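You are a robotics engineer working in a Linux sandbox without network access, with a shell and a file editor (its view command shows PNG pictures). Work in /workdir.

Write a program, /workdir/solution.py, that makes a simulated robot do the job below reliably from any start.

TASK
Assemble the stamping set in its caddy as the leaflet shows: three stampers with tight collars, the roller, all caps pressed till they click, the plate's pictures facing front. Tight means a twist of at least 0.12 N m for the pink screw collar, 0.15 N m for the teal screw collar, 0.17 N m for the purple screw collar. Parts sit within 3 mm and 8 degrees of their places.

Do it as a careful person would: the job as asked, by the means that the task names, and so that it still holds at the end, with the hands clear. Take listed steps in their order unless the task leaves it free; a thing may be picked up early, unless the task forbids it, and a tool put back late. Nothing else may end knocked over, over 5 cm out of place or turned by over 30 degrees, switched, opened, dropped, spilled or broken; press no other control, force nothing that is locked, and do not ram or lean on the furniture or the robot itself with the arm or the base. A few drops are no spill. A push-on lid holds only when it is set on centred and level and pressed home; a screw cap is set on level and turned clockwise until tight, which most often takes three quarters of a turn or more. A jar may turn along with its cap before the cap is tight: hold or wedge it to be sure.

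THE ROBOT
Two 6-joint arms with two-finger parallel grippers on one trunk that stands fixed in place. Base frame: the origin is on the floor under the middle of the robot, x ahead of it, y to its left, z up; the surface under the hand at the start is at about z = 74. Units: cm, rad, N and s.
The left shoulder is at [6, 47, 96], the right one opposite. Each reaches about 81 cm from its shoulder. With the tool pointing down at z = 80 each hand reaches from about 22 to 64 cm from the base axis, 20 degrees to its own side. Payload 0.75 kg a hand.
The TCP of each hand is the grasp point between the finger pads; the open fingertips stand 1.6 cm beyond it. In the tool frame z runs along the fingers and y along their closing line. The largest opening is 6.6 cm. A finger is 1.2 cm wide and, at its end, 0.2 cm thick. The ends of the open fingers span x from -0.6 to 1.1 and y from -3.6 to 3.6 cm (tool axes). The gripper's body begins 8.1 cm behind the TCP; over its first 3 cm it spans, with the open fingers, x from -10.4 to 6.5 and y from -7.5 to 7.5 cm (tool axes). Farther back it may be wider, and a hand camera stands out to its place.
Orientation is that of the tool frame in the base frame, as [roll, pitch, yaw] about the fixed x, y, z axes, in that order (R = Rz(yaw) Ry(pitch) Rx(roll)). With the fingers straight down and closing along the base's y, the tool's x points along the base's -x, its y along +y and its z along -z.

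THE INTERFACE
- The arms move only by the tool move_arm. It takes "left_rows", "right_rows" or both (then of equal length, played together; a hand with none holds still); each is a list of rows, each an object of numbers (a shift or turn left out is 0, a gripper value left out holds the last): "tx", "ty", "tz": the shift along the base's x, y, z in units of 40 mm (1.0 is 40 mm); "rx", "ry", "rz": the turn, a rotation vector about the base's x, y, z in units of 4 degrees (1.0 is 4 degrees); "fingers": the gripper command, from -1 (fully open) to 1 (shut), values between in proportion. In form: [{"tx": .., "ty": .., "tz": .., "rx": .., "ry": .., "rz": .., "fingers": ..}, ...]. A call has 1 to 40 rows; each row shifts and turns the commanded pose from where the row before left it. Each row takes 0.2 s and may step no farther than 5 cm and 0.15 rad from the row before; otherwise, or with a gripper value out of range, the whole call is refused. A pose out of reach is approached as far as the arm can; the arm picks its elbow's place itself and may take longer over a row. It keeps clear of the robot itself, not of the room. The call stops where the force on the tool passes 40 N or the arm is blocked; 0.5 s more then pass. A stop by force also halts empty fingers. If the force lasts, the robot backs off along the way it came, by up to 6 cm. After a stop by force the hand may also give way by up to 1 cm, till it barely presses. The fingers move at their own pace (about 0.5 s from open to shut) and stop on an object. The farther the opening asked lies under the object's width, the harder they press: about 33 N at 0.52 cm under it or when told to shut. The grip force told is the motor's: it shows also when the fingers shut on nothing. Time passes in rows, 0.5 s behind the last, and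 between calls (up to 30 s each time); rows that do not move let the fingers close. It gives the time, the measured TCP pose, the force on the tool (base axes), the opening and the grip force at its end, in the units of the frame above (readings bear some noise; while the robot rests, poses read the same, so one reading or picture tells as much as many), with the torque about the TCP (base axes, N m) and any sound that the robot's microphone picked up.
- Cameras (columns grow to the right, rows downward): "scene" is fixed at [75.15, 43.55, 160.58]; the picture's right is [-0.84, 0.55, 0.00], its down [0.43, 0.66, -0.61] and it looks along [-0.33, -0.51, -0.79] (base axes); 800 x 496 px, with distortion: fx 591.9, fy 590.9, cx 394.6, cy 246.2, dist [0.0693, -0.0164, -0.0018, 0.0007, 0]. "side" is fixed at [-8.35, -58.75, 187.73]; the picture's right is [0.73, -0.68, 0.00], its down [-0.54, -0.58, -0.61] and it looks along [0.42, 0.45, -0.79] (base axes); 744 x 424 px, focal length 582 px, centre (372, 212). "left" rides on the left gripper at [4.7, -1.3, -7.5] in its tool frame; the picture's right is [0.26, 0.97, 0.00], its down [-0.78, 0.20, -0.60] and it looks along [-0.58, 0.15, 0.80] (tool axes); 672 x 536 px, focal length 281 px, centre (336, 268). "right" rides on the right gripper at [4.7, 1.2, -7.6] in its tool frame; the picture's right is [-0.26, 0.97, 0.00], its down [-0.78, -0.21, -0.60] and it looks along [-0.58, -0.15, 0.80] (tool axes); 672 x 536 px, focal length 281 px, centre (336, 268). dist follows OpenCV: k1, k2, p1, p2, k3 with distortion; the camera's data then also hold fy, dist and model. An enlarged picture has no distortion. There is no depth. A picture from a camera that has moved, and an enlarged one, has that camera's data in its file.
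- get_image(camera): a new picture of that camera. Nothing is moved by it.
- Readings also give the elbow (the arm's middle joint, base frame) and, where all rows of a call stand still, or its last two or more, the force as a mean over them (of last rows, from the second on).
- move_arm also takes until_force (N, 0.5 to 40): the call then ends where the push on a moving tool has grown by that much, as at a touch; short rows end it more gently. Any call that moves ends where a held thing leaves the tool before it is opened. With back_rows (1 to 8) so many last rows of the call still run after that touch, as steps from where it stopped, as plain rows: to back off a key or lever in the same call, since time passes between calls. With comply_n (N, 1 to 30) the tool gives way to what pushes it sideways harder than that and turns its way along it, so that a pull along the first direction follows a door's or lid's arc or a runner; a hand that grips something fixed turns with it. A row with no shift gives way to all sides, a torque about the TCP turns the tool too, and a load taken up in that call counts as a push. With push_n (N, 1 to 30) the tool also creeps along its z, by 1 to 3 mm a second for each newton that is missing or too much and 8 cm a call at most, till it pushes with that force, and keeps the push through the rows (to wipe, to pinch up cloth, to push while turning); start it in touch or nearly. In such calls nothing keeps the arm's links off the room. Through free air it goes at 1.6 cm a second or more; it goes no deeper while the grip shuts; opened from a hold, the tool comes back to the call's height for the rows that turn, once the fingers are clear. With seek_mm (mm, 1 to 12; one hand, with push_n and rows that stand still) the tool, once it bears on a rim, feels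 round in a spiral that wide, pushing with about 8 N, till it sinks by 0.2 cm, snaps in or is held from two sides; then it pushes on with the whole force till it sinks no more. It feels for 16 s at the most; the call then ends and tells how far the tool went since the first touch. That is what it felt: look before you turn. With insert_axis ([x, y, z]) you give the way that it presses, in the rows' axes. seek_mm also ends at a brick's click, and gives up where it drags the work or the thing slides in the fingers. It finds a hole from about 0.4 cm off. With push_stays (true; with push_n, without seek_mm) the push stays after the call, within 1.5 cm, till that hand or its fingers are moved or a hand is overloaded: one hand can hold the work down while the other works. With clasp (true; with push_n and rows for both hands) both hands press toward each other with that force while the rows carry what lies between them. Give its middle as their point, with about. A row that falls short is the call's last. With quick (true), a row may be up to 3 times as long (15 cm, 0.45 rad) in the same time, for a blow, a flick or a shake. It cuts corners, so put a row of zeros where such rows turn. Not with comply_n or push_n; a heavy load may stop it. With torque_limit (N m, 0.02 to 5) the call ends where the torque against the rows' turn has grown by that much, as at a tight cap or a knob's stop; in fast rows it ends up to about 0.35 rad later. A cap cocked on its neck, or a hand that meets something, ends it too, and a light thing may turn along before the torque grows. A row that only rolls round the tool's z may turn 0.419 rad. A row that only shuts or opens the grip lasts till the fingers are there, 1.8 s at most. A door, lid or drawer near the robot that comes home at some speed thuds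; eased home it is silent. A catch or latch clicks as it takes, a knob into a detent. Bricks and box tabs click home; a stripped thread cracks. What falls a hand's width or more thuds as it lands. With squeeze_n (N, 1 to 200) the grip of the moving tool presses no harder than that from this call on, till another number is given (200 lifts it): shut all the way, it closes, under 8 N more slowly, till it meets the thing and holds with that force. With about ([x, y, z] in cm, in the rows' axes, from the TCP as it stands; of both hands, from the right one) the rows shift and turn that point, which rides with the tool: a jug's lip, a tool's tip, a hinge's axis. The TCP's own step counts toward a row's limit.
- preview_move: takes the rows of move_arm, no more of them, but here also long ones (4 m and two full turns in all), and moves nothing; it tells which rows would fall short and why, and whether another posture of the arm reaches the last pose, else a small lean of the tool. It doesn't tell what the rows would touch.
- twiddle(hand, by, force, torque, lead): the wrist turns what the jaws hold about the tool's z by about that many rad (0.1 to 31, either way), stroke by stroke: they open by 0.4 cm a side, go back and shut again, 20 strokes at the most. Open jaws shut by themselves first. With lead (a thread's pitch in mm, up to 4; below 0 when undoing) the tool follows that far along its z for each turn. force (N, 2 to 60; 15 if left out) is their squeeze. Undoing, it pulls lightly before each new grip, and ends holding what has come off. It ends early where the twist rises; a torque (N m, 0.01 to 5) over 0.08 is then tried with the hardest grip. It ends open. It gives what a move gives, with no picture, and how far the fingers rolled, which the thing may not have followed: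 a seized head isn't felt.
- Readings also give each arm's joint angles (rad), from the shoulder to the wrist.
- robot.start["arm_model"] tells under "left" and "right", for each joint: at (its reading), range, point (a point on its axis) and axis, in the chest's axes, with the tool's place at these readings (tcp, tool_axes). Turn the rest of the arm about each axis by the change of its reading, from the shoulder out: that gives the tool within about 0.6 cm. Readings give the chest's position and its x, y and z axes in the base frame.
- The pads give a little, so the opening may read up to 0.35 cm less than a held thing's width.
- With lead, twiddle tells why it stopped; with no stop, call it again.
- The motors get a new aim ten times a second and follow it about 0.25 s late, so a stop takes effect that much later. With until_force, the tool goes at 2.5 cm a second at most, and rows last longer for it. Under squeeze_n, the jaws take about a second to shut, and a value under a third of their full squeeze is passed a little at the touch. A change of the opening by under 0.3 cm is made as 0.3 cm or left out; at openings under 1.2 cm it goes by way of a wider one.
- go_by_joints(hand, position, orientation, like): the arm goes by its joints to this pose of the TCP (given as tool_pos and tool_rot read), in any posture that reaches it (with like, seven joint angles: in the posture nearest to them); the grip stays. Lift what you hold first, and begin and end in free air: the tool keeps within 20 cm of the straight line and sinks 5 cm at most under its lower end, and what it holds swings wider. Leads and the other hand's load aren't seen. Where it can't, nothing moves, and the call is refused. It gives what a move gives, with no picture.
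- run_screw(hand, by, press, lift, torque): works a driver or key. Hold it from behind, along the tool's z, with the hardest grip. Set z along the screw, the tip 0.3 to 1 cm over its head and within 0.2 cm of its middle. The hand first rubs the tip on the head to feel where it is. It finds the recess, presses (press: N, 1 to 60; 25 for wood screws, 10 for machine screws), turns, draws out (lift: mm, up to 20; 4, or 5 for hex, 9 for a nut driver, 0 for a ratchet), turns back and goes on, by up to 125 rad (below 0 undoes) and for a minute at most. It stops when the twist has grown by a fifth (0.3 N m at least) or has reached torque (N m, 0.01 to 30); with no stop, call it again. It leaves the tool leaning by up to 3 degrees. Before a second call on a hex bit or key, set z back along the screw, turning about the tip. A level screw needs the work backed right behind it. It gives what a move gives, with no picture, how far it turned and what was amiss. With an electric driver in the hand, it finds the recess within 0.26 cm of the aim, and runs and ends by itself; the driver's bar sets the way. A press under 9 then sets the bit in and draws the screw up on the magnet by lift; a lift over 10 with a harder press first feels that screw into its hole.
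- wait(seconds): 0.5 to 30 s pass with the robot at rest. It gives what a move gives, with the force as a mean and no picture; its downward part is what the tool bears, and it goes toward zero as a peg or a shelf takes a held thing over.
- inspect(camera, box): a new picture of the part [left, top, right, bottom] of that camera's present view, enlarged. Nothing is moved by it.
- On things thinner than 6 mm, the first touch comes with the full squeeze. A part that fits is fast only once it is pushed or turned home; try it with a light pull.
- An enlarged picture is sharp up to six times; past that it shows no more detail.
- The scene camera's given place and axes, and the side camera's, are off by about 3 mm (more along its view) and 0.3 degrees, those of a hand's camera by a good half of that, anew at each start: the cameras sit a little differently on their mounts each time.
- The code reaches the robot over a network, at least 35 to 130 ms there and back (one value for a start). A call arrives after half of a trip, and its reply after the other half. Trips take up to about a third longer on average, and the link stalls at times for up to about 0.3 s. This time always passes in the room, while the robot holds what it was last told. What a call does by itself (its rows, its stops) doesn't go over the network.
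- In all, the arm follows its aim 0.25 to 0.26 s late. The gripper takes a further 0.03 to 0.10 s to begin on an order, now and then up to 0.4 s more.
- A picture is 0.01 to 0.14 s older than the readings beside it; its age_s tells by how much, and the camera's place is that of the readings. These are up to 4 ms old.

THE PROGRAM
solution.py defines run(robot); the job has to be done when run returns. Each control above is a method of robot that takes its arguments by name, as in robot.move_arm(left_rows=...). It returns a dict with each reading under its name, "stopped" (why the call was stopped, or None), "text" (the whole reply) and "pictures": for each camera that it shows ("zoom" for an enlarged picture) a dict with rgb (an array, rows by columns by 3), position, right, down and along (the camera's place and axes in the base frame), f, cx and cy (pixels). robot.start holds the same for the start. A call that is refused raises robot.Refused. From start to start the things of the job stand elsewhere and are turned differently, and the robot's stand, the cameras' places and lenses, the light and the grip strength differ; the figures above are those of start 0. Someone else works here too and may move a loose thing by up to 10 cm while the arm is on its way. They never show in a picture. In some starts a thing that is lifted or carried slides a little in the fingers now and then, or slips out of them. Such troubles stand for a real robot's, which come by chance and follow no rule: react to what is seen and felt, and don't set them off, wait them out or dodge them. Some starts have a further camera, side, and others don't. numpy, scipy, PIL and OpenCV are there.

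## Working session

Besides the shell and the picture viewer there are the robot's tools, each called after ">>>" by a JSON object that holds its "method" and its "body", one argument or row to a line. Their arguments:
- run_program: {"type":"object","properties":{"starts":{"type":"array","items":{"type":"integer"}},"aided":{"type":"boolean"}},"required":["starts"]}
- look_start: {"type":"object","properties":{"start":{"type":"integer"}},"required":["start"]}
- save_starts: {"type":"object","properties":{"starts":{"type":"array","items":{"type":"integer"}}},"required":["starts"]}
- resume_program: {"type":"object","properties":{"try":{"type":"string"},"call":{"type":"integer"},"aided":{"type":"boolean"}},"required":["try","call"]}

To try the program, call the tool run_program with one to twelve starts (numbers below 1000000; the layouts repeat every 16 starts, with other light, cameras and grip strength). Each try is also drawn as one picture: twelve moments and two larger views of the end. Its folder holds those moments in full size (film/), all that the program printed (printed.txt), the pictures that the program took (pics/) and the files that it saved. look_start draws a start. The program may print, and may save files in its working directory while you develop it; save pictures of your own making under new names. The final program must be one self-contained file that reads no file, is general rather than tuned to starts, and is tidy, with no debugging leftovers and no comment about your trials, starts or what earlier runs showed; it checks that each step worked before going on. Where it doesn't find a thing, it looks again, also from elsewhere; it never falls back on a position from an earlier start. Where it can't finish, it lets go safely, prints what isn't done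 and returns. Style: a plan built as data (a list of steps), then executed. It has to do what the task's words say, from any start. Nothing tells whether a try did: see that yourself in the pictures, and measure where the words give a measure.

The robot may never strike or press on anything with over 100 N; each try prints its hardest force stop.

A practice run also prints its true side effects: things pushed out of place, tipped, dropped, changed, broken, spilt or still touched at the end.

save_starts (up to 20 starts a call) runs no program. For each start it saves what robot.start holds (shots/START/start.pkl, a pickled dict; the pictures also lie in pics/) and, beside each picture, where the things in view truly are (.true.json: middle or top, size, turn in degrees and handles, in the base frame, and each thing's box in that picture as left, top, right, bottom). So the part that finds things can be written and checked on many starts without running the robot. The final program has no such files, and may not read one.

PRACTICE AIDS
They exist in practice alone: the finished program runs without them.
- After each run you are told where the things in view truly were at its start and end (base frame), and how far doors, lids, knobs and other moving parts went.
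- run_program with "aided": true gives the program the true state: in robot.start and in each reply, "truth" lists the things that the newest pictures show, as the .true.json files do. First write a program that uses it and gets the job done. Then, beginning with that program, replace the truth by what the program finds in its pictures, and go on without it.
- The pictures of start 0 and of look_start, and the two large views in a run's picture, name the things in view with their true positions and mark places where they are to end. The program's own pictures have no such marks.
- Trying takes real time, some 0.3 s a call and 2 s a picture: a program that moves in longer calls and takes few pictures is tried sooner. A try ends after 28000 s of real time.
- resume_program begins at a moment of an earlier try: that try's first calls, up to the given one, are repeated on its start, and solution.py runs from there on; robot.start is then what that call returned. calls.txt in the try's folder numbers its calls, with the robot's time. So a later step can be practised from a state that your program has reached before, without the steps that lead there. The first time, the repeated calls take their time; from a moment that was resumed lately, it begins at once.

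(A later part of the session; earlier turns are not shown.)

>>> {"method": "run_program", "body": {
  "starts": [3000,3001,3002,3003,3004,3005,3006,3007,3008,3009,3010,3011]
}}

```text
start 3000: the program ran to its end; ended at 2052 s after 1348 calls; force stops 0; side effects: none; picture: runs/057_start3000/film.png
truly, at the start (base frame, cm): pink stamper barrel middle [57.5, -9.6, 77.4], turned 97.0 degrees; small jelly head middle [30.1, -0.2, 76.0], turned -18.0 degrees; teal stamper barrel middle [58.3, 12.5, 77.4], turned -132.0 degrees; medium jelly head middle [39.1, 2.9, 76.0], turned -167.0 degrees; purple stamper barrel middle [46.7, 20.2, 77.4], turned -99.0 degrees; large jelly head middle [34.3, 20.0, 76.0], turned -14.0 degrees; roller handle middle [56.4, -31.4, 80.6], turned 166.0 degrees; refill roll middle [46.7, -34.2, 77.2], turned -90.0 degrees; winter picture plate middle [32.4, -16.5, 77.8], turned -90.0 degrees; pink screw collar middle [54.0, -26.0, 75.6], turned -90.0 degrees; pink dust cap middle [31.5, -32.9, 75.8], turned 134.0 degrees; teal screw collar middle [39.5, -34.5, 75.6], turned -90.0 degrees; teal dust cap middle [30.7, -6.4, 75.8], turned 0.0 degrees; purple screw collar middle [39.2, -27.6, 75.6], turned -15.0 degrees; purple dust cap middle [32.7, 5.0, 75.8], turned -90.0 degrees; yellow end cap middle [46.7, -26.2, 75.4], turned -90.0 degrees
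truly, at the end (base frame, cm): pink stamper barrel middle [46.6, 3.3, 78.2], turned 148.0 degrees; teal stamper barrel middle [46.6, -3.1, 78.2], turned 150.0 degrees; purple stamper barrel middle [46.5, -10.3, 78.2], turned 148.0 degrees; roller handle middle [46.5, -17.3, 81.0], turned -2.0 degrees; refill roll middle [46.4, -17.3, 83.5], turned 107.0 degrees; winter picture plate middle [52.1, -6.6, 78.6], turned -90.0 degrees; pink screw collar middle [46.6, 3.3, 80.8], turned -77.0 degrees; pink dust cap middle [46.6, 3.3, 82.1], turned 59.0 degrees; teal screw collar middle [46.6, -3.1, 80.8], turned -6.0 degrees; teal dust cap middle [46.6, -3.1, 82.1], turned -6.0 degrees; purple screw collar middle [46.5, -10.3, 80.8], turned 138.0 degrees; purple dust cap middle [46.5, -10.3, 82.1], turned 108.0 degrees; yellow end cap middle [46.5, -17.3, 86.7], turned -61.0 degrees; wrist cushion middle [45.9, 60.3, 75.9], turned -88.0 degrees; grey parts board middle [43.5, -7.0, 75.3], turned -90.0 degrees
put the purple jelly: the purple jelly is not where it was

start 3001: the program ran to its end; ended at 1899 s after 1270 calls; force stops 0; side effects: none; picture: runs/057_start3001/film.png
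truly, at the start (base frame, cm): pink stamper barrel middle [51.1, 17.3, 77.4], turned 67.0 degrees; small jelly head middle [30.0, -10.6, 76.0], turned -83.0 degrees; teal stamper barrel middle [62.3, 24.3, 76.6], turned -156.0 degrees; medium jelly head middle [28.1, 28.1, 75.2], turned 107.0 degrees; purple stamper barrel middle [37.7, 26.6, 77.0], turned 172.0 degrees; large jelly head middle [45.9, 17.8, 76.0], turned -168.0 degrees; roller handle middle [55.3, -45.0, 75.9], turned 171.0 degrees; refill roll middle [46.7, -34.2, 77.2], turned -90.0 degrees; winter picture plate middle [32.4, -16.5, 77.8], turned -90.0 degrees; pink screw collar middle [54.0, -26.0, 75.6], turned -90.0 degrees; pink dust cap middle [32.3, -34.5, 75.8], turned -90.0 degrees; teal screw collar middle [39.5, -34.5, 75.6], turned -90.0 degrees; teal dust cap middle [32.6, -5.0, 75.8], turned -176.0 degrees; purple screw collar middle [38.4, -24.2, 75.6], turned 102.0 degrees; purple dust cap middle [32.7, 5.0, 75.8], turned -90.0 degrees; yellow end cap middle [48.3, -24.7, 75.4], turned -52.0 degrees
truly, at the end (base frame, cm): pink stamper barrel middle [46.6, 3.3, 78.2], turned 88.0 degrees; teal stamper barrel middle [46.6, -3.1, 78.2], turned 148.0 degrees; purple stamper barrel middle [46.6, -10.3, 78.2], turned 28.0 degrees; roller handle middle [46.6, -17.3, 81.0], turned 149.0 degrees; refill roll middle [46.6, -17.4, 83.5], turned 156.0 degrees; winter picture plate middle [52.1, -6.5, 78.6], turned -90.0 degrees; pink screw collar middle [46.6, 3.3, 80.8], turned -149.0 degrees; pink dust cap middle [46.6, 3.3, 82.1], turned -132.0 degrees; teal screw collar middle [46.6, -3.1, 80.8], turned 1.0 degrees; teal dust cap middle [46.6, -3.1, 82.1], turned 163.0 degrees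; purple screw collar middle [46.6, -10.3, 80.8], turned -106.0 degrees; purple dust cap middle [46.6, -10.3, 82.1], turned -112.0 degrees; yellow end cap middle [46.6, -17.3, 86.6], turned 145.0 degrees; wrist cushion middle [45.9, 60.3, 75.9], turned -88.0 degrees; walnut bridge middle [53.6, 66.0, 75.6], turned -89.0 degrees; bamboo tray middle [51.1, 66.0, 75.1], turned -90.0 degrees

start 3002: the program ran to its end; ended at 1982 s after 1340 calls; force stops 0; side effects: none; picture: runs/057_start3002/film.png
truly, at the start (base frame, cm): pink stamper barrel middle [54.7, 23.8, 76.6], turned -31.0 degrees; small jelly head middle [27.6, 23.2, 76.0], turned -139.0 degrees; teal stamper barrel middle [58.7, 0.7, 75.6], turned -111.0 degrees; medium jelly head middle [42.0, 21.3, 76.0], turned 24.0 degrees; purple stamper barrel middle [28.4, 35.0, 76.0], turned 3.0 degrees; large jelly head middle [35.1, 15.6, 76.0], turned -171.0 degrees; roller handle middle [50.9, -26.4, 80.6], turned -65.0 degrees; refill roll middle [40.4, -30.8, 77.2], turned 106.0 degrees; winter picture plate middle [27.4, -11.5, 77.8], turned -90.0 degrees; pink screw collar middle [49.0, -21.0, 75.6], turned -90.0 degrees; pink dust cap middle [27.3, -29.5, 75.8], turned -90.0 degrees; teal screw collar middle [34.5, -29.5, 75.6], turned -90.0 degrees; teal dust cap middle [28.0, -4.6, 75.8], turned 23.0 degrees; purple screw collar middle [34.5, -21.2, 75.6], turned -90.0 degrees; purple dust cap middle [27.7, 10.0, 75.8], turned -90.0 degrees; yellow end cap middle [41.7, -21.2, 75.4], turned -90.0 degrees
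truly, at the end (base frame, cm): pink stamper barrel middle [41.6, 8.2, 78.2], turned 26.0 degrees; teal stamper barrel middle [41.6, 1.8, 78.2], turned -153.0 degrees; purple stamper barrel middle [41.5, -5.3, 78.2], turned 88.0 degrees; roller handle middle [41.4, -12.3, 81.0], turned -140.0 degrees; refill roll middle [41.5, -12.3, 83.5], turned -61.0 degrees; winter picture plate middle [47.1, -1.7, 78.6], turned -90.0 degrees; pink screw collar middle [41.6, 8.2, 80.8], turned -89.0 degrees; pink dust cap middle [41.6, 8.2, 82.1], turned -143.0 degrees; teal screw collar middle [41.6, 1.8, 80.8], turned -1.0 degrees; teal dust cap middle [41.6, 1.8, 82.1], turned -1.0 degrees; purple screw collar middle [41.5, -5.3, 80.8], turned 64.0 degrees; purple dust cap middle [41.5, -5.3, 82.1], turned -51.0 degrees; yellow end cap middle [41.4, -12.3, 86.6], turned 159.0 degrees; grey parts board middle [38.5, -2.0, 75.3], turned -90.0 degrees
put the purple barrel: the purple barrel does not sit right

start 3003: the program ran to its end; ended at 2351 s after 1585 calls; force stops 0; side effects: none; picture: runs/057_start3003/film.png
truly, at the start (base frame, cm): pink stamper barrel middle [67.7, 21.7, 75.2], turned 94.0 degrees; small jelly head middle [41.4, 15.2, 76.0], turned -146.0 degrees; teal stamper barrel middle [68.3, 15.7, 75.6], turned -89.0 degrees; medium jelly head middle [38.6, 26.6, 76.0], turned 89.0 degrees; purple stamper barrel middle [46.9, 26.7, 77.4], turned 105.0 degrees; large jelly head middle [51.9, 18.9, 76.0], turned -11.0 degrees; roller handle middle [36.4, -19.6, 80.6], turned -10.0 degrees; refill roll middle [51.7, -29.2, 77.2], turned -90.0 degrees; winter picture plate middle [37.4, -11.5, 77.8], turned -90.0 degrees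; pink screw collar middle [59.0, -21.0, 75.6], turned -90.0 degrees; pink dust cap middle [37.3, -29.5, 75.8], turned -90.0 degrees; teal screw collar middle [44.5, -29.5, 75.6], turned -90.0 degrees; teal dust cap middle [37.3, 1.0, 75.8], turned -90.0 degrees; purple screw collar middle [46.1, -21.1, 75.6], turned -3.0 degrees; purple dust cap middle [37.7, 10.0, 75.8], turned -90.0 degrees; yellow end cap middle [51.7, -21.2, 75.4], turned -90.0 degrees
truly, at the end (base frame, cm): pink stamper barrel middle [51.6, 8.4, 78.2], turned 87.0 degrees; teal stamper barrel middle [51.5, 2.0, 78.2], turned -91.0 degrees; purple stamper barrel middle [51.4, -5.1, 78.2], turned 29.0 degrees; roller handle middle [51.4, -12.1, 81.0], turned -34.0 degrees; refill roll middle [51.4, -12.1, 83.5], turned 101.0 degrees; winter picture plate middle [57.2, -1.4, 78.6], turned -91.0 degrees; pink screw collar middle [51.6, 8.4, 80.8], turned -89.0 degrees; pink dust cap middle [51.6, 8.4, 82.1], turned -149.0 degrees; teal screw collar middle [51.5, 2.0, 80.8], turned 25.0 degrees; teal dust cap middle [51.5, 2.0, 82.1], turned -95.0 degrees; purple screw collar middle [51.4, -5.1, 80.8], turned -114.0 degrees; purple dust cap middle [51.4, -5.1, 82.1], turned -113.0 degrees; yellow end cap middle [51.4, -12.1, 86.6], turned -114.0 degrees
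tighten the teal collar: stopped in row 4 (left hand): the held thing left the tool; the commanded pose is now the measured one

start 3004: the program ran to its end; ended at 2256 s after 1501 calls; force stops 0; side effects: none; picture: runs/057_start3004/film.png
truly, at the start (base frame, cm): pink stamper barrel middle [65.3, 19.3, 76.6], turned 155.0 degrees; small jelly head middle [45.5, 11.3, 76.0], turned -48.0 degrees; teal stamper barrel middle [66.3, 3.5, 75.6], turned 100.0 degrees; medium jelly head middle [34.7, 23.2, 76.0], turned 101.0 degrees; purple stamper barrel middle [43.0, 18.9, 77.4], turned -127.0 degrees; large jelly head middle [51.1, 24.1, 76.0], turned 99.0 degrees; roller handle middle [66.8, -33.5, 79.8], turned -13.0 degrees; refill roll middle [51.7, -29.2, 77.2], turned -90.0 degrees; winter picture plate middle [37.4, -11.5, 77.8], turned -90.0 degrees; pink screw collar middle [59.0, -21.0, 75.6], turned -90.0 degrees; pink dust cap middle [37.3, -29.5, 75.8], turned -90.0 degrees; teal screw collar middle [44.5, -29.5, 75.6], turned -90.0 degrees; teal dust cap middle [35.6, -1.2, 75.8], turned -42.0 degrees; purple screw collar middle [44.5, -21.2, 75.6], turned -90.0 degrees; purple dust cap middle [37.7, 10.0, 75.8], turned -90.0 degrees; yellow end cap middle [51.7, -21.2, 75.4], turned -90.0 degrees
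truly, at the end (base frame, cm): pink stamper barrel middle [51.6, 8.4, 78.2], turned 147.0 degrees; teal stamper barrel middle [51.6, 2.0, 78.2], turned 89.0 degrees; purple stamper barrel middle [51.5, -5.2, 78.2], turned -92.0 degrees; roller handle middle [51.5, -12.2, 81.0], turned -38.0 degrees; refill roll middle [51.5, -12.2, 83.5], turned -37.0 degrees; winter picture plate middle [57.0, -1.5, 78.6], turned -91.0 degrees; pink screw collar middle [51.6, 8.4, 80.8], turned 180.0 degrees; pink dust cap middle [51.6, 8.4, 82.1], turned -154.0 degrees; teal screw collar middle [51.6, 2.0, 80.8], turned -132.0 degrees; teal dust cap middle [51.6, 2.0, 82.1], turned 37.0 degrees; purple screw collar middle [51.5, -5.2, 80.8], turned 37.0 degrees; purple dust cap middle [51.5, -5.2, 82.1], turned -162.0 degrees; yellow end cap middle [51.5, -12.2, 86.6], turned 167.0 degrees

start 3005: the program ran to its end; ended at 2908 s after 1934 calls; force stops 0; side effects: none; picture: runs/057_start3005/film.png
truly, at the start (base frame, cm): pink stamper barrel middle [59.8, 25.2, 76.6], turned -11.0 degrees; small jelly head middle [38.2, 4.0, 76.0], turned 179.0 degrees; teal stamper barrel middle [58.2, -13.3, 77.4], turned 100.0 degrees; medium jelly head middle [37.4, 13.2, 76.0], turned -69.0 degrees; purple stamper barrel middle [31.1, 26.2, 77.0], turned 12.0 degrees; large jelly head middle [31.8, 12.1, 76.0], turned 42.0 degrees; roller handle middle [60.3, -24.4, 79.8], turned 178.0 degrees; refill roll middle [46.7, -34.2, 77.2], turned -90.0 degrees; winter picture plate middle [32.4, -16.5, 77.8], turned -90.0 degrees; pink screw collar middle [54.0, -26.0, 75.6], turned -90.0 degrees; pink dust cap middle [32.3, -34.5, 75.8], turned -90.0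 degrees; teal screw collar middle [41.0, -35.2, 75.6], turned 95.0 degrees; teal dust cap middle [32.2, -5.3, 75.8], turned -105.0 degrees; purple screw collar middle [39.5, -26.2, 75.6], turned -90.0 degrees; purple dust cap middle [32.7, 5.0, 75.8], turned -90.0 degrees; yellow end cap middle [45.4, -25.4, 75.4], turned 13.0 degrees
truly, at the end (base frame, cm): pink stamper barrel middle [46.8, 3.4, 78.2], turned -91.0 degrees; teal stamper barrel middle [46.7, -2.9, 78.2], turned 89.0 degrees; purple stamper barrel middle [46.6, -10.1, 78.2], turned -152.0 degrees; roller handle middle [46.5, -17.1, 81.0], turned 14.0 degrees; refill roll middle [46.5, -17.1, 83.5], turned 108.0 degrees; winter picture plate middle [52.4, -6.4, 78.6], turned -91.0 degrees; pink screw collar middle [46.8, 3.4, 80.8], turned -117.0 degrees; pink dust cap middle [46.8, 3.4, 82.1], turned 29.0 degrees; teal screw collar middle [46.7, -2.9, 80.8], turned 170.0 degrees; teal dust cap middle [46.7, -2.9, 82.1], turned -94.0 degrees; purple screw collar middle [46.6, -10.1, 80.8], turned 68.0 degrees; purple dust cap middle [46.6, -10.1, 82.1], turned 177.0 degrees; yellow end cap middle [46.5, -17.1, 86.6], turned -101.0 degrees; grey parts board middle [43.5, -7.0, 75.3], turned -90.0 degrees
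put the teal cap: the teal cap does not sit right
push home the plate: the plate does not go home

start 3006: the program ran to its end; ended at 1920 s after 1309 calls; force stops 0; side effects: none; picture: runs/057_start3006/film.png
truly, at the start (base frame, cm): pink stamper barrel middle [50.5, 21.3, 77.4], turned -94.0 degrees; small jelly head middle [33.9, 18.4, 76.0], turned -97.0 degrees; teal stamper barrel middle [58.2, -20.1, 77.4], turned -36.0 degrees; medium jelly head middle [46.1, 17.4, 76.0], turned 75.0 degrees; purple stamper barrel middle [30.1, 13.7, 77.4], turned -8.0 degrees; large jelly head middle [44.1, 23.1, 76.0], turned 37.0 degrees; roller handle middle [54.0, -34.5, 80.6], turned -90.0 degrees; refill roll middle [46.7, -34.2, 77.2], turned -90.0 degrees; winter picture plate middle [32.4, -16.5, 77.8], turned -90.0 degrees; pink screw collar middle [54.0, -26.0, 75.6], turned -90.0 degrees; pink dust cap middle [32.3, -34.5, 75.8], turned -90.0 degrees; teal screw collar middle [39.5, -34.5, 75.6], turned -90.0 degrees; teal dust cap middle [30.5, -4.2, 75.8], turned -42.0 degrees; purple screw collar middle [39.5, -26.2, 75.6], turned -90.0 degrees; purple dust cap middle [32.7, 5.0, 75.8], turned -90.0 degrees; yellow end cap middle [46.7, -26.2, 75.4], turned -90.0 degrees
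truly, at the end (base frame, cm): pink stamper barrel middle [46.7, 3.3, 78.2], turned -90.0 degrees; teal stamper barrel middle [46.6, -3.1, 78.2], turned 28.0 degrees; purple stamper barrel middle [46.6, -10.3, 78.2], turned -31.0 degrees; roller handle middle [46.5, -17.3, 81.0], turned 162.0 degrees; refill roll middle [46.5, -17.3, 83.5], turned 107.0 degrees; winter picture plate middle [52.1, -6.5, 78.6], turned -90.0 degrees; pink screw collar middle [46.7, 3.3, 80.8], turned -56.0 degrees; pink dust cap middle [46.7, 3.3, 82.1], turned -112.0 degrees; teal screw collar middle [46.6, -3.1, 80.8], turned 153.0 degrees; teal dust cap middle [46.6, -3.1, 82.1], turned -95.0 degrees; purple screw collar middle [46.6, -10.3, 80.8], turned -124.0 degrees; purple dust cap middle [46.6, -10.3, 82.1], turned 174.0 degrees; yellow end cap middle [46.5, -17.3, 86.6], turned 120.0 degrees; grey parts board middle [43.5, -7.0, 75.3], turned -90.0 degrees

start 3007: the program ran to its end; ended at 2288 s after 1612 calls; force stops 0; side effects: none; picture: runs/057_start3007/film.png
truly, at the start (base frame, cm): pink stamper barrel middle [52.4, 13.3, 77.4], turned -50.0 degrees; small jelly head middle [39.8, 4.0, 76.0], turned -9.0 degrees; teal stamper barrel middle [68.2, 22.1, 76.6], turned -85.0 degrees; medium jelly head middle [35.0, 26.9, 75.3], turned -177.0 degrees; purple stamper barrel middle [33.4, 17.6, 77.4], turned -167.0 degrees; large jelly head middle [46.6, 16.9, 76.0], turned 149.0 degrees; roller handle middle [59.8, -27.8, 79.8], turned -90.0 degrees; refill roll middle [46.7, -34.2, 77.2], turned -90.0 degrees; winter picture plate middle [32.4, -16.5, 77.8], turned -90.0 degrees; pink screw collar middle [54.3, -27.7, 75.6],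 turned 96.0 degrees; pink dust cap middle [32.3, -34.5, 75.8], turned -90.0 degrees; teal screw collar middle [39.5, -34.5, 75.6], turned -90.0 degrees; teal dust cap middle [31.2, -0.6, 75.8], turned -10.0 degrees; purple screw collar middle [38.5, -25.9, 75.6], turned 117.0 degrees; purple dust cap middle [32.7, 5.0, 75.8], turned -90.0 degrees; yellow end cap middle [46.7, -26.2, 75.4], turned -90.0 degrees
truly, at the end (base frame, cm): pink stamper barrel middle [46.6, 3.3, 78.2], turned -31.0 degrees; teal stamper barrel middle [46.5, -3.1, 78.2], turned -151.0 degrees; purple stamper barrel middle [46.5, -10.3, 78.2], turned 88.0 degrees; roller handle middle [46.4, -17.3, 81.0], turned 103.0 degrees; refill roll middle [46.3, -17.3, 83.5], turned 151.0 degrees; winter picture plate middle [52.0, -6.5, 78.6], turned -90.0 degrees; pink screw collar middle [46.6, 3.3, 80.8], turned 153.0 degrees; pink dust cap middle [46.6, 3.3, 82.1], turned 48.0 degrees; teal screw collar middle [46.5, -3.1, 80.8], turned -4.0 degrees; teal dust cap middle [46.5, -3.1, 82.1], turned -121.0 degrees; purple screw collar middle [46.5, -10.3, 80.8], turned 124.0 degrees; purple dust cap middle [46.5, -10.3, 82.1], turned 160.0 degrees; yellow end cap middle [46.3, -17.3, 86.7], turned 102.0 degrees; grey parts board middle [43.5, -7.0, 75.3], turned -90.0 degrees
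push home the plate: the plate does not go home

start 3008: the program ran to its end; ended at 2247 s after 1494 calls; force stops 0; side effects: none; picture: runs/057_start3008/film.png
truly, at the start (base frame, cm): pink stamper barrel middle [60.6, 13.7, 77.4], turned 76.0 degrees; small jelly head middle [37.6, 31.9, 74.9], turned 161.0 degrees; teal stamper barrel middle [65.4, 3.9, 76.6], turned -69.0 degrees; medium jelly head middle [35.2, 5.4, 76.0], turned -17.0 degrees; purple stamper barrel middle [36.9, 21.2, 77.4], turned 19.0 degrees; large jelly head middle [44.8, 18.8, 76.0], turned -59.0 degrees; roller handle middle [64.6, -21.8, 79.8], turned 109.0 degrees; refill roll middle [51.7, -29.2, 77.2], turned -90.0 degrees; winter picture plate middle [37.4, -11.5, 77.8], turned -90.0 degrees; pink screw collar middle [59.0, -21.0, 75.6], turned -90.0 degrees; pink dust cap middle [37.3, -29.5, 75.8], turned -90.0 degrees; teal screw collar middle [44.5, -29.5, 75.6], turned -90.0 degrees; teal dust cap middle [37.0, -1.5, 75.8], turned -145.0 degrees; purple screw collar middle [44.5, -21.2, 75.6], turned -90.0 degrees; purple dust cap middle [36.3, 11.6, 75.8], turned -37.0 degrees; yellow end cap middle [51.7, -21.2, 75.4], turned -90.0 degrees
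truly, at the end (base frame, cm): pink stamper barrel middle [51.6, 8.3, 78.2], turned 87.0 degrees; teal stamper barrel middle [51.6, 1.9, 78.2], turned -31.0 degrees; purple stamper barrel middle [51.6, -5.3, 78.2], turned -91.0 degrees; roller handle middle [51.5, -12.3, 81.0], turned 79.0 degrees; refill roll middle [51.5, -12.4, 83.5], turned -18.0 degrees; winter picture plate middle [57.0, -1.6, 78.6], turned -90.0 degrees; pink screw collar middle [51.6, 8.3, 80.8], turned -36.0 degrees; pink dust cap middle [51.6, 8.3, 82.1], turned -153.0 degrees; teal screw collar middle [51.6, 1.9, 80.8], turned -9.0 degrees; teal dust cap middle [51.6, 1.9, 82.1], turned -92.0 degrees; purple screw collar middle [51.6, -5.3, 80.8], turned 28.0 degrees; purple dust cap middle [51.6, -5.3, 82.1], turned -112.0 degrees; yellow end cap middle [51.5, -12.3, 86.6], turned 148.0 degrees
put the purple barrel: the purple barrel does not sit right

start 3009: the program ran to its end; ended at 1982 s after 1335 calls; force stops 0; side effects: none; picture: runs/057_start3009/film.png
truly, at the start (base frame, cm): pink stamper barrel middle [57.1, 6.2, 77.4], turned 66.0 degrees; small jelly head middle [42.3, 31.3, 74.9], turned -90.0 degrees; teal stamper barrel middle [57.4, 29.4, 77.4], turned -80.0 degrees; medium jelly head middle [34.9, 28.2, 76.0], turned 126.0 degrees; purple stamper barrel middle [32.3, 16.6, 77.4], turned -25.0 degrees; large jelly head middle [45.7, 22.1, 76.0], turned -113.0 degrees; roller handle middle [60.4, -21.8, 79.8], turned 87.0 degrees; refill roll middle [46.9, -31.3, 77.2], turned -90.0 degrees; winter picture plate middle [32.4, -11.5, 77.8], turned -90.0 degrees; pink screw collar middle [54.0, -21.0, 75.6], turned -90.0 degrees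; pink dust cap middle [32.3, -29.5, 75.8], turned -90.0 degrees; teal screw collar middle [39.5, -29.5, 75.6], turned -90.0 degrees; teal dust cap middle [31.1, -0.9, 75.8], turned -142.0 degrees; purple screw collar middle [39.5, -21.2, 75.6], turned -90.0 degrees; purple dust cap middle [31.9, 8.2, 75.8], turned 38.0 degrees; yellow end cap middle [46.7, -21.2, 75.4], turned -90.0 degrees
truly, at the end (base frame, cm): pink stamper barrel middle [46.6, 8.3, 78.2], turned -34.0 degrees; teal stamper barrel middle [46.5, 1.9, 78.2], turned -91.0 degrees; purple stamper barrel middle [46.5, -5.3, 78.2], turned 29.0 degrees; roller handle middle [46.4, -12.3, 81.0], turned -25.0 degrees; refill roll middle [46.4, -12.3, 83.5], turned 95.0 degrees; winter picture plate middle [52.2, -1.5, 78.6], turned -90.0 degrees; pink screw collar middle [46.6, 8.3, 80.8], turned -9.0 degrees; pink dust cap middle [46.6, 8.3, 82.1], turned -143.0 degrees; teal screw collar middle [46.5, 1.9, 80.8], turned 57.0 degrees; teal dust cap middle [46.5, 1.9, 82.1], turned 111.0 degrees; purple screw collar middle [46.5, -5.3, 80.8], turned -129.0 degrees; purple dust cap middle [46.5, -5.3, 82.1], turned -25.0 degrees; yellow end cap middle [46.4, -12.3, 86.6], turned 89.0 degrees

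start 3010: the program ran to its end; ended at 2334 s after 1546 calls; force stops 0; side effects: none; picture: runs/057_start3010/film.png
truly, at the start (base frame, cm): pink stamper barrel middle [60.4, 4.2, 76.6], turned 133.0 degrees; small jelly head middle [31.3, 9.1, 76.0], turned -54.0 degrees; teal stamper barrel middle [61.8, -2.7, 75.6], turned 75.0 degrees; medium jelly head middle [34.3, 23.0, 76.0], turned -4.0 degrees; purple stamper barrel middle [44.0, 12.5, 77.4], turned 120.0 degrees; large jelly head middle [36.9, 11.3, 76.0], turned -120.0 degrees; roller handle middle [59.7, -36.6, 79.8], turned 111.0 degrees; refill roll middle [48.4, -35.0, 77.2], turned -157.0 degrees; winter picture plate middle [32.4, -16.5, 77.8], turned -90.0 degrees; pink screw collar middle [54.5, -24.4, 75.6], turned 23.0 degrees; pink dust cap middle [32.3, -34.5, 75.8], turned -90.0 degrees; teal screw collar middle [39.5, -34.5, 75.6], turned -90.0 degrees; teal dust cap middle [33.8, -6.5, 75.8], turned -76.0 degrees; purple screw collar middle [39.5, -26.2, 75.6], turned -90.0 degrees; purple dust cap middle [34.4, 2.3, 75.8], turned 52.0 degrees; yellow end cap middle [46.7, -26.2, 75.4], turned -90.0 degrees
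truly, at the end (base frame, cm): pink stamper barrel middle [46.7, 3.2, 78.2], turned 89.0 degrees; teal stamper barrel middle [46.6, -3.2, 78.2], turned 87.0 degrees; purple stamper barrel middle [46.5, -10.4, 78.2], turned 148.0 degrees; roller handle middle [46.4, -17.4, 81.0], turned 6.0 degrees; refill roll middle [46.4, -17.3, 83.5], turned -86.0 degrees; winter picture plate middle [52.3, -6.6, 78.6], turned -91.0 degrees; pink screw collar middle [46.7, 3.2, 80.8], turned 118.0 degrees; pink dust cap middle [46.7, 3.2, 82.1], turned -111.0 degrees; teal screw collar middle [46.6, -3.2, 80.8], turned 4.0 degrees; teal dust cap middle [46.6, -3.2, 82.1], turned -28.0 degrees; purple screw collar middle [46.5, -10.4, 80.8], turned -57.0 degrees; purple dust cap middle [46.5, -10.4, 82.1], turned -16.0 degrees; yellow end cap middle [46.4, -17.4, 86.6], turned 159.0 degrees; wrist cushion middle [45.9, 60.3, 75.9], turned -88.0 degrees; grey parts board middle [43.5, -7.0, 75.3], turned -90.0 degrees
put the pink collar: the fingers are 0.0 cm apart and do not hold the part

start 3011: the program ran to its end; ended at 1999 s after 1352 calls; force stops 1, the hardest at 40 N; side effects: none; picture: runs/057_start3011/film.png
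truly, at the start (base frame, cm): pink stamper barrel middle [62.1, 22.0, 77.4], turned -79.0 degrees; small jelly head middle [47.8, 10.1, 76.0], turned 8.0 degrees; teal stamper barrel middle [55.6, 24.1, 77.4], turned 148.0 degrees; medium jelly head middle [44.3, 5.3, 76.0], turned 128.0 degrees; purple stamper barrel middle [35.5, 20.4, 77.4], turned 30.0 degrees; large jelly head middle [35.3, 13.6, 76.0], turned -4.0 degrees; roller handle middle [67.0, -34.7, 79.8], turned 60.0 degrees; refill roll middle [51.9, -33.0, 77.2], turned 138.0 degrees; winter picture plate middle [37.4, -16.5, 77.8], turned -90.0 degrees; pink screw collar middle [59.0, -26.0, 75.6], turned -90.0 degrees; pink dust cap middle [37.5, -32.7, 75.8], turned -93.0 degrees; teal screw collar middle [44.5, -34.5, 75.6], turned -90.0 degrees; teal dust cap middle [37.0, -1.2, 75.8], turned 89.0 degrees; purple screw collar middle [44.5, -26.2, 75.6], turned -90.0 degrees; purple dust cap middle [37.7, 5.0, 75.8], turned -90.0 degrees; yellow end cap middle [51.7, -26.2, 75.4], turned -90.0 degrees
truly, at the end (base frame, cm): pink stamper barrel middle [51.5, 3.3, 78.2], turned -33.0 degrees; teal stamper barrel middle [51.5, -3.1, 78.2], turned -152.0 degrees; purple stamper barrel middle [51.5, -10.3, 78.2], turned 28.0 degrees; roller handle middle [51.5, -17.3, 81.0], turned -27.0 degrees; refill roll middle [51.4, -17.3, 83.5], turned 115.0 degrees; winter picture plate middle [57.3, -6.4, 78.6], turned -90.0 degrees; pink screw collar middle [51.5, 3.3, 80.8], turned -32.0 degrees; pink dust cap middle [51.5, 3.4, 82.3], turned 57.0 degrees; teal screw collar middle [51.5, -3.1, 80.8], turned 15.0 degrees; teal dust cap middle [51.5, -3.1, 82.1], turned 117.0 degrees; purple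 screw collar middle [51.5, -10.3, 80.8], turned -16.0 degrees; purple dust cap middle [51.5, -10.3, 82.1], turned 158.0 degrees; yellow end cap middle [51.5, -17.3, 86.6], turned 155.0 degrees
```

```bash
cd /workdir && cmp solution.py tmp/solution_057.py && echo same && wc -l solution.py && ls runs | grep 057 && for d in runs/057_start*; do echo -n "$d "; grep -ci "snap\|click" $d/calls.txt; done
```

```text
same
2777 solution.py
057_start3000
057_start3001
057_start3002
057_start3003
057_start3004
057_start3005
057_start3006
057_start3007
057_start3008
057_start3009
057_start3010
057_start3011
runs/057_start3000 0
runs/057_start3001 0
runs/057_start3002 0
runs/057_start3003 0
runs/057_start3004 0
runs/057_start3005 0
runs/057_start3006 0
runs/057_start3007 0
runs/057_start3008 0
runs/057_start3009 0
runs/057_start3010 0
runs/057_start3011 0
```

```bash
cd /workdir && ls runs/057_start3011 && cat runs/057_start3011/printed.txt | head -60
```

```text
calls.txt
film
film.png
pics
printed.txt
solution.py
```

```bash
cd /workdir && head -20 runs/057_start3011/calls.txt | cut -c1-260; wc -l runs/057_start30*/calls.txt; ls runs/057_start3011/film; for d in runs/057_start*; do echo "== $d"; cat $d/printed.txt; done
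```

```text
1 0.8 s go_by_joints
2 1.8 s move_arm
3 2.6 s go_by_joints
4 3.5 s move_arm
5 6.4 s move_arm
6 9.1 s move_arm
7 9.2 s get_image
8 13.0 s move_arm
9 13.8 s go_by_joints
10 13.9 s get_image
11 16.6 s move_arm
12 17.3 s go_by_joints
13 17.4 s get_image
14 21.0 s move_arm
15 21.8 s go_by_joints
16 21.9 s get_image
17 23.9 s move_arm
18 24.7 s go_by_joints
19 24.7 s get_image
20 28.6 s move_arm
  1348 runs/057_start3000/calls.txt
  1270 runs/057_start3001/calls.txt
  1340 runs/057_start3002/calls.txt
  1585 runs/057_start3003/calls.txt
  1501 runs/057_start3004/calls.txt
  1934 runs/057_start3005/calls.txt
  1309 runs/057_start3006/calls.txt
  1612 runs/057_start3007/calls.txt
  1494 runs/057_start3008/calls.txt
  1335 runs/057_start3009/calls.txt
  1546 runs/057_start3010/calls.txt
  1352 runs/057_start3011/calls.txt
 17626 total
00_0s.png
01_46s.png
02_135s.png
03_214s.png
04_330s.png
05_505s.png
06_768s.png
07_947s.png
08_1169s.png
09_1439s.png
10_1938s.png
11_1999s.png
== runs/057_start3000
put the purple jelly: the purple jelly is not where it was
== runs/057_start3001
== runs/057_start3002
put the purple barrel: the purple barrel does not sit right
== runs/057_start3003
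tighten the teal collar: stopped in row 4 (left hand): the held thing left the tool; the commanded pose is now the measured one
== runs/057_start3004
== runs/057_start3005
put the teal cap: the teal cap does not sit right
push home the plate: the plate does not go home
== runs/057_start3006
== runs/057_start3007
push home the plate: the plate does not go home
== runs/057_start3008
put the purple barrel: the purple barrel does not sit right
== runs/057_start3009
== runs/057_start3010
put the pink collar: the fingers are 0.0 cm apart and do not hold the part
== runs/057_start3011
```

View /workdir/runs/057_start3011/film.png

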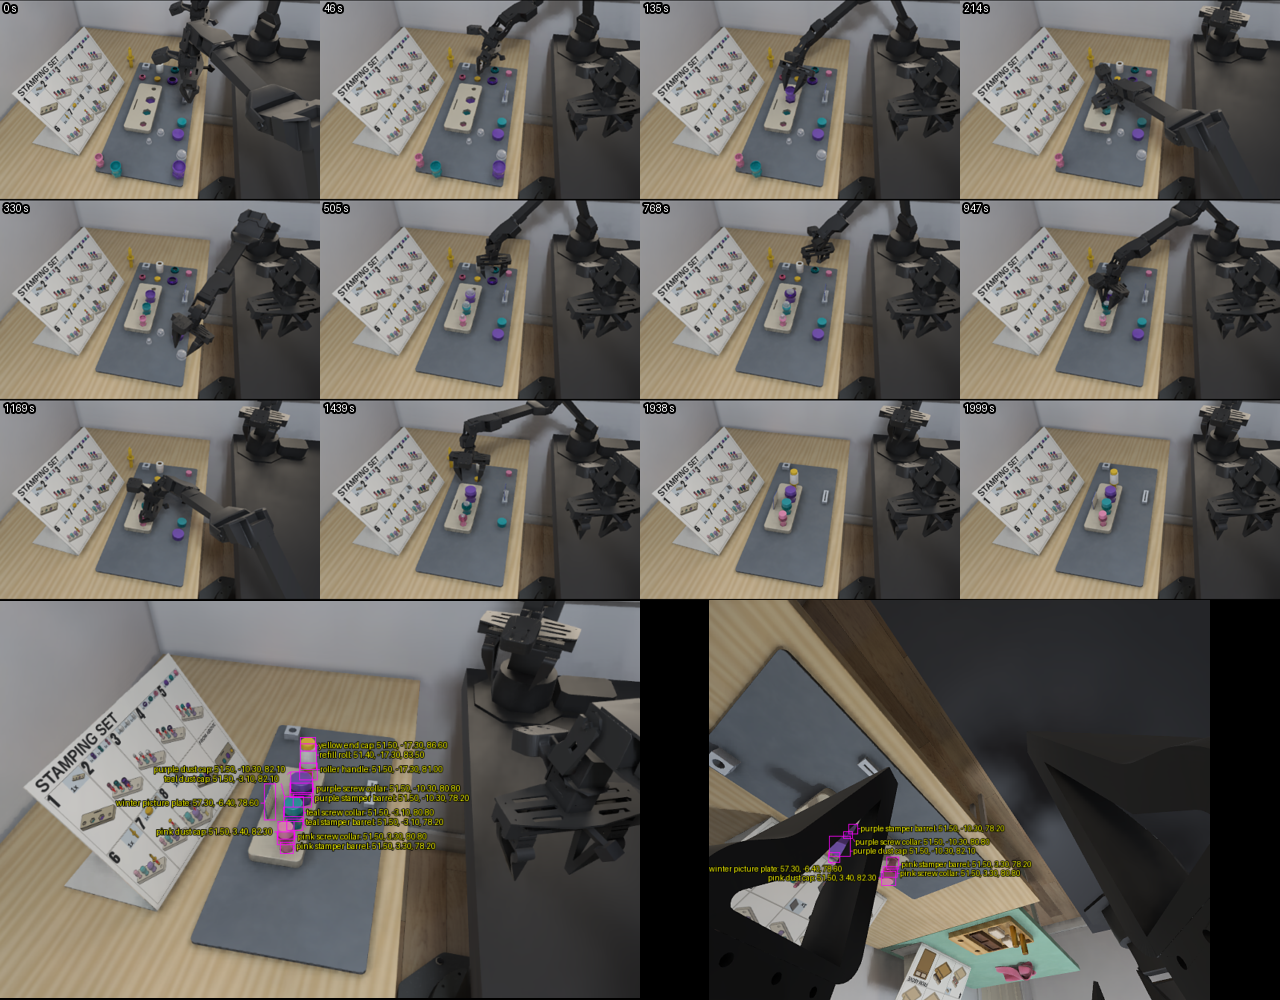

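```bash
cd /workdir && grep -n -i "click\|snap" solution.py
```

```text
2257:        """Whether a part, as last seen, is in its seat. One that was screwed or clicked on is not taken off again."""
2524:    def clicked(self, since):
2525:        return any('snap' in sound for sound in self.link.sounds[since:])
2529:        """Counts a cap as fast if it clicks meanwhile, whatever else happens."""
2534:            if part.shape.kind == 'cap' and self.clicked(heard):
2655:                if not self.clicked(heard) and norm(hand.reading('contact_force')) < 34:
2663:        """Presses a cap till it clicks; one that has clicked as it was set on is pressed home all the same."""
2671:            raise Trouble(f'the {cap.name} did not click')
```

```bash
cd /workdir && ls src dev && sed -n '/^def plan/,/^def run/p' solution.py | head -150; tail -60 solution.py
```

```text
dev:
an1.py
an2.py
an3.py
an4.py
an5.py
an6.py
an7.py
an8.py
an9.py
base.py
c1.py
c2.py
cad.py
cal1.py
cal2.py
cal3.py
capstat.py
cf.py
cg.py
ch.py
ci.py
cj.py
ck.py
cl.py
cp.py
dv.py
e1.py
eb.py
ed.py
ex.py
exp.py
exp_body.py
exp_tail.py
far.py
gm.py
hd.py
hj.py
hs.py
hue.py
ins.py
jd.py
je.py
jf.py
lg.py
lg1.py
lib.py
lv.py
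m1.py
m10.py
m2.py
m3.py
m4.py
m5.py
m6.py
m7.py
m8.py
m9.py
mh.py
ox.py
pc.py
pf.py
pk.py
pl.py
pl2.py
pl3.py
pl4.py
pm.py
pn.py
po.py
pq.py
pr.py
prof.py
ps.py
pv.py
pz.py
qa.py
qb.py
qc.py
qd.py
qe.py
qf.py
rec.py
rig.py
rl.py
rw.py
sg.py
shp.py
shp2.py
sk.py
slides.py
sn.py
st.py
sv.py
sv2.py
sve.py
t1.py
t2.py
t3.py
t4.py
t5.py
t6.py
t7.py
t8.py
tmp_v.py
tz.py
u1.py
u2.py
u3.py
u4.py
u5.py
u6.py
ud.py
unused.py
util.py
v1.py
v2.py
w1.py
w2.py
w3.py
w4.py
w5.py
wd.py
wh.py
ws.py
x1.py
x2.py

src:
10_geometry.py
20_arm.py
30_view.py
35_caddy.py
40_parts.py
45_scene.py
46_find.py
50_hand.py
55_planner.py
60_rig.py
70_work.py
            for part in reversed([part for part in parts if part.placed]):
                if self.finder.judge(sum(groups, []), part) > 0.3:
                    break
                missing[part], part.placed = part.pose, False
                part.expect_at(part.pose)
        self.survey(groups)
        strays = [part for part, pose in missing.items() if part.score > FAIR_SCORE and not part.shape.alike(pose, part.pose)]
        for part, pose in missing.items():
            if part not in strays:
                part.pose, part.placed = pose, True
        for part in strays:
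            self.undo(part)

    def next_step(self):
        """The open step to take now: one that has failed waits for the others, and parts far away are fetched first."""
        def urgency(step):
            part = self.scene.parts[step.part]
            far = part.pose is not None and min(norm(part.middle - hand.model.shoulder) for hand in self.hands) > FAR_AWAY
            return step.stage, self.tries[step], step.action == 'put', not far

        firsts = {}
        for step in PLAN:
            if step not in self.done:
                firsts.setdefault(step.unit, step)
        return min((step for step in firsts.values() if self.tries[step] < MOST_TRIES), key=urgency, default=None)

    def assemble(self):
        self.prepare()
        while step := self.next_step():
            self.tries[step] += 1
            try:
                getattr(self, step.action)(step)
                self.done.add(step)
                if self.next_step():
                    continue
            except SETBACKS as trouble:
                print(f'{step}: {trouble}')
            for recovery in (self.back_off, self.review):
                insist(recovery)


def insist(action):
    """Tries an action up to three times."""
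    for _ in range(2):
        try:
            return action()
        except SETBACKS as trouble:
            print(trouble)
    return action()


def run(robot):
    assembler = Assembler(robot)
    try:
        assembler.assemble()
    except SETBACKS as trouble:
        print(f'giving up: {trouble}')
    for step in PLAN:
        if step not in assembler.done:
            print(f'not done: {step}')
```

```bash
cd /workdir && sed -n 2515,2545p solution.py; echo ...; sed -n 2625,2700p solution.py; grep -n "sounds" solution.py; cat dev/capstat.py | head -50
```

```text
            part.tried_grasps.append(grasp.tool)
            self.pick(part, grasp, origin)
            part.expect_at(self.seat_of(step))
            with self.listening(part):
                self.deliver(route, step, grasp, origin)
            if part.placed:
                return self.count_as_placed(step) if part.shape.kind == 'plate' else self.check_seated(grasp.hand, step)
        raise Trouble(f'the {part.name} could not be brought to its place')

    def clicked(self, since):
        return any('snap' in sound for sound in self.link.sounds[since:])

    @contextmanager
    def listening(self, part):
        """Counts a cap as fast if it clicks meanwhile, whatever else happens."""
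        heard = len(self.link.sounds)
        try:
            yield
        finally:
            if part.shape.kind == 'cap' and self.clicked(heard):
                self.fast.add(part)

    def count_as_placed(self, step):
        part = self.scene.parts[step.part]
        part.pose, part.placed = make_pose(self.seat_of(step)[:3, 3], set_upright(part.pose)), True

    def inspect(self, step):
        """Takes a view of a seat from the front."""
        top = self.seat_of(step)[:3, 3] + SHAPES[step.part].height * Z
        hand, tool = choose_press(self.scene, self.hands, top + 2 * Z, self.stack(top), facing=1.5)
        self.travel(hand, lookout(tool, 3.0))
...
            hand.restate()
            clockwise = np.r_[np.cross(-Z, tool[:3, 3] - axis), -Z] * rad(5)
            hand.land(tool, tolerance=0.15, tries=2, onward=clockwise)
            hand.set_fingers(0.0)
            self.check_grip(hand, grip)
            self.caddy_touched = True
            tight = self.stroke(hand, collar, axis, sweep, 2 * step.twist + 0.05)
            hand.relax()
            hand.set_fingers(opening_for(grip))
            collar.pose = make_pose(axis + left * Z, collar.pose[:3, :3])
            if tight:
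                self.fast.add(collar)
                break
            if self.turned[collar] > 5 * 2 * np.pi:
                raise Trouble(f'the {collar.name} does not come tight')
        hand.rise(3.0)
        self.check_seated(hand, step)

    def push_down(self, spot, point, forces, facing=0.0):
        """Pushes on a spot with this point of the shut fingers, harder and harder; gives the hand."""
        hand, tool = choose_press(self.scene, self.hands, spot, self.stack(spot), point, facing)
        heard = len(self.link.sounds)
        self.travel(hand, lookout(tool, 4.0))
        hand.set_fingers(0.0)
        self.look(hand)
        hand.land(shift(0.6 * Z) @ tool, point, tolerance=0.1, tries=3)
        self.caddy_touched = True
        hand.glide(shift(-0.15 * Z) @ tool, 0.3)
        with suppress(Stopped):
            for force in forces:
                if not self.clicked(heard) and norm(hand.reading('contact_force')) < 34:
                    hand.follow([hand.intent], 0.5, push=force)
        hand.follow([hand.intent], 0.8)
        hand.rise(2.5)
        hand.set_fingers(FULL_OPENING)
        return hand

    def press(self, step):
        """Presses a cap till it clicks; one that has clicked as it was set on is pressed home all the same."""
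        cap = self.scene.parts[step.part]
        top = apply(cap.pose, cap.shape.height * Z[None])[0]
        with self.listening(cap):
            hand = self.push_down(top, FINGERTIP, PRESSING_FORCES)
        if cap not in self.fast:
            self.undo(cap)
            self.misfits.add(cap)
            raise Trouble(f'the {cap.name} did not click')
        self.check_seated(hand, step)

    def push_home(self, step):
        """Measures the plate from near and far; while it is wedged in its slot, pushes its higher corner down."""
        plate, ends = self.scene.parts[step.part], np.array([-Y, Y])
        for force in (4, 6, 9, 12, None):
            views, seat = sum(self.overview(), []) + [self.inspect(step)], self.seat_of(step)
            sighting = self.finder.fit_wedged(views, plate, seat)
            plate.pose = sighting.pose
            heights = apply(plate.pose, 3 * ends)[:, 2] - seat[2, 3]
            if sighting.score < LEAST_SCORE or angle_between(plate.pose[:3, 2], Z) > rad(18):
                break
            if heights.max() < 0.3:
                return self.count_as_placed(step)
            if force:
                corners = apply(plate.pose, 2.2 * ends + plate.shape.height * Z)
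                self.push_down(corners[heights.argmax()], FINGER_END, [force], 0.5)
        self.undo(plate)
        raise Trouble('the plate does not go home')

    def undo(self, part):
        """Counts a part as loose again, and the steps with it and those that build on it as open."""
        first, part.tumbled = next(step for step in PLAN if step.part == part.name), True
        for step in PLAN[PLAN.index(first):]:
            if step.unit == first.unit:
                self.done.discard(step)
                self.scene.parts[step.part].placed = False

    def back_off(self):
1416:    """The robot, its latest readings and the sounds heard so far."""
1419:        self.robot, self.reading, self.sounds = robot, robot.start, []
1428:        self.sounds += [line for line in reply.get('text', '').splitlines() if line.startswith('heard')]
2525:        return any('snap' in sound for sound in self.link.sounds[since:])
2530:        heard = len(self.link.sounds)
2646:        heard = len(self.link.sounds)
import glob,re,sys
rows=[]
for f in sorted(glob.glob('runs/04[018]_start*/log.txt')):
    L=[re.sub(' +',' ',l.rstrip()) for l in open(f)]
    for i,l in enumerate(L):
        m=re.search(r'INS (\w+) cap seat ([-.\d]+) F (\[.*?\]) \| (.*)',l)
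        if m:
            ms=[];tr=''
            for k in L[i+1:i+14]:
                if 'INS' in k or k.startswith('STEP'): break
                if 'measure_seated' in k: ms.append(re.search(r'moved (\[.*?\])',k).group(1)+' '+k.split('tilt')[-1])
                if '=> truth' in k or 'TROUBLE' in k: tr=k.split('tilt')[-1][:3] if 'truth' in k else 'TROUBLE'
            rows.append((float(m.group(2)),f[5:8]+'_'+f.split('start')[1].split('/')[0],m.group(1),m.group(3),m.group(4),ms,tr))
rows.sort(key=lambda r:-r[0])
print(len(rows))
for r in rows[:32]: print(*r)
import numpy as np
off=[(np.hypot(*[float(x) for x in r[5][0].split(']')[0][1:].split()][:2]),r) for r in rows if r[5]]
off.sort(key=lambda x:-x[0])
print('--- by offset')
for o,r in off[:10]: print('%.2f'%o,*r)
```

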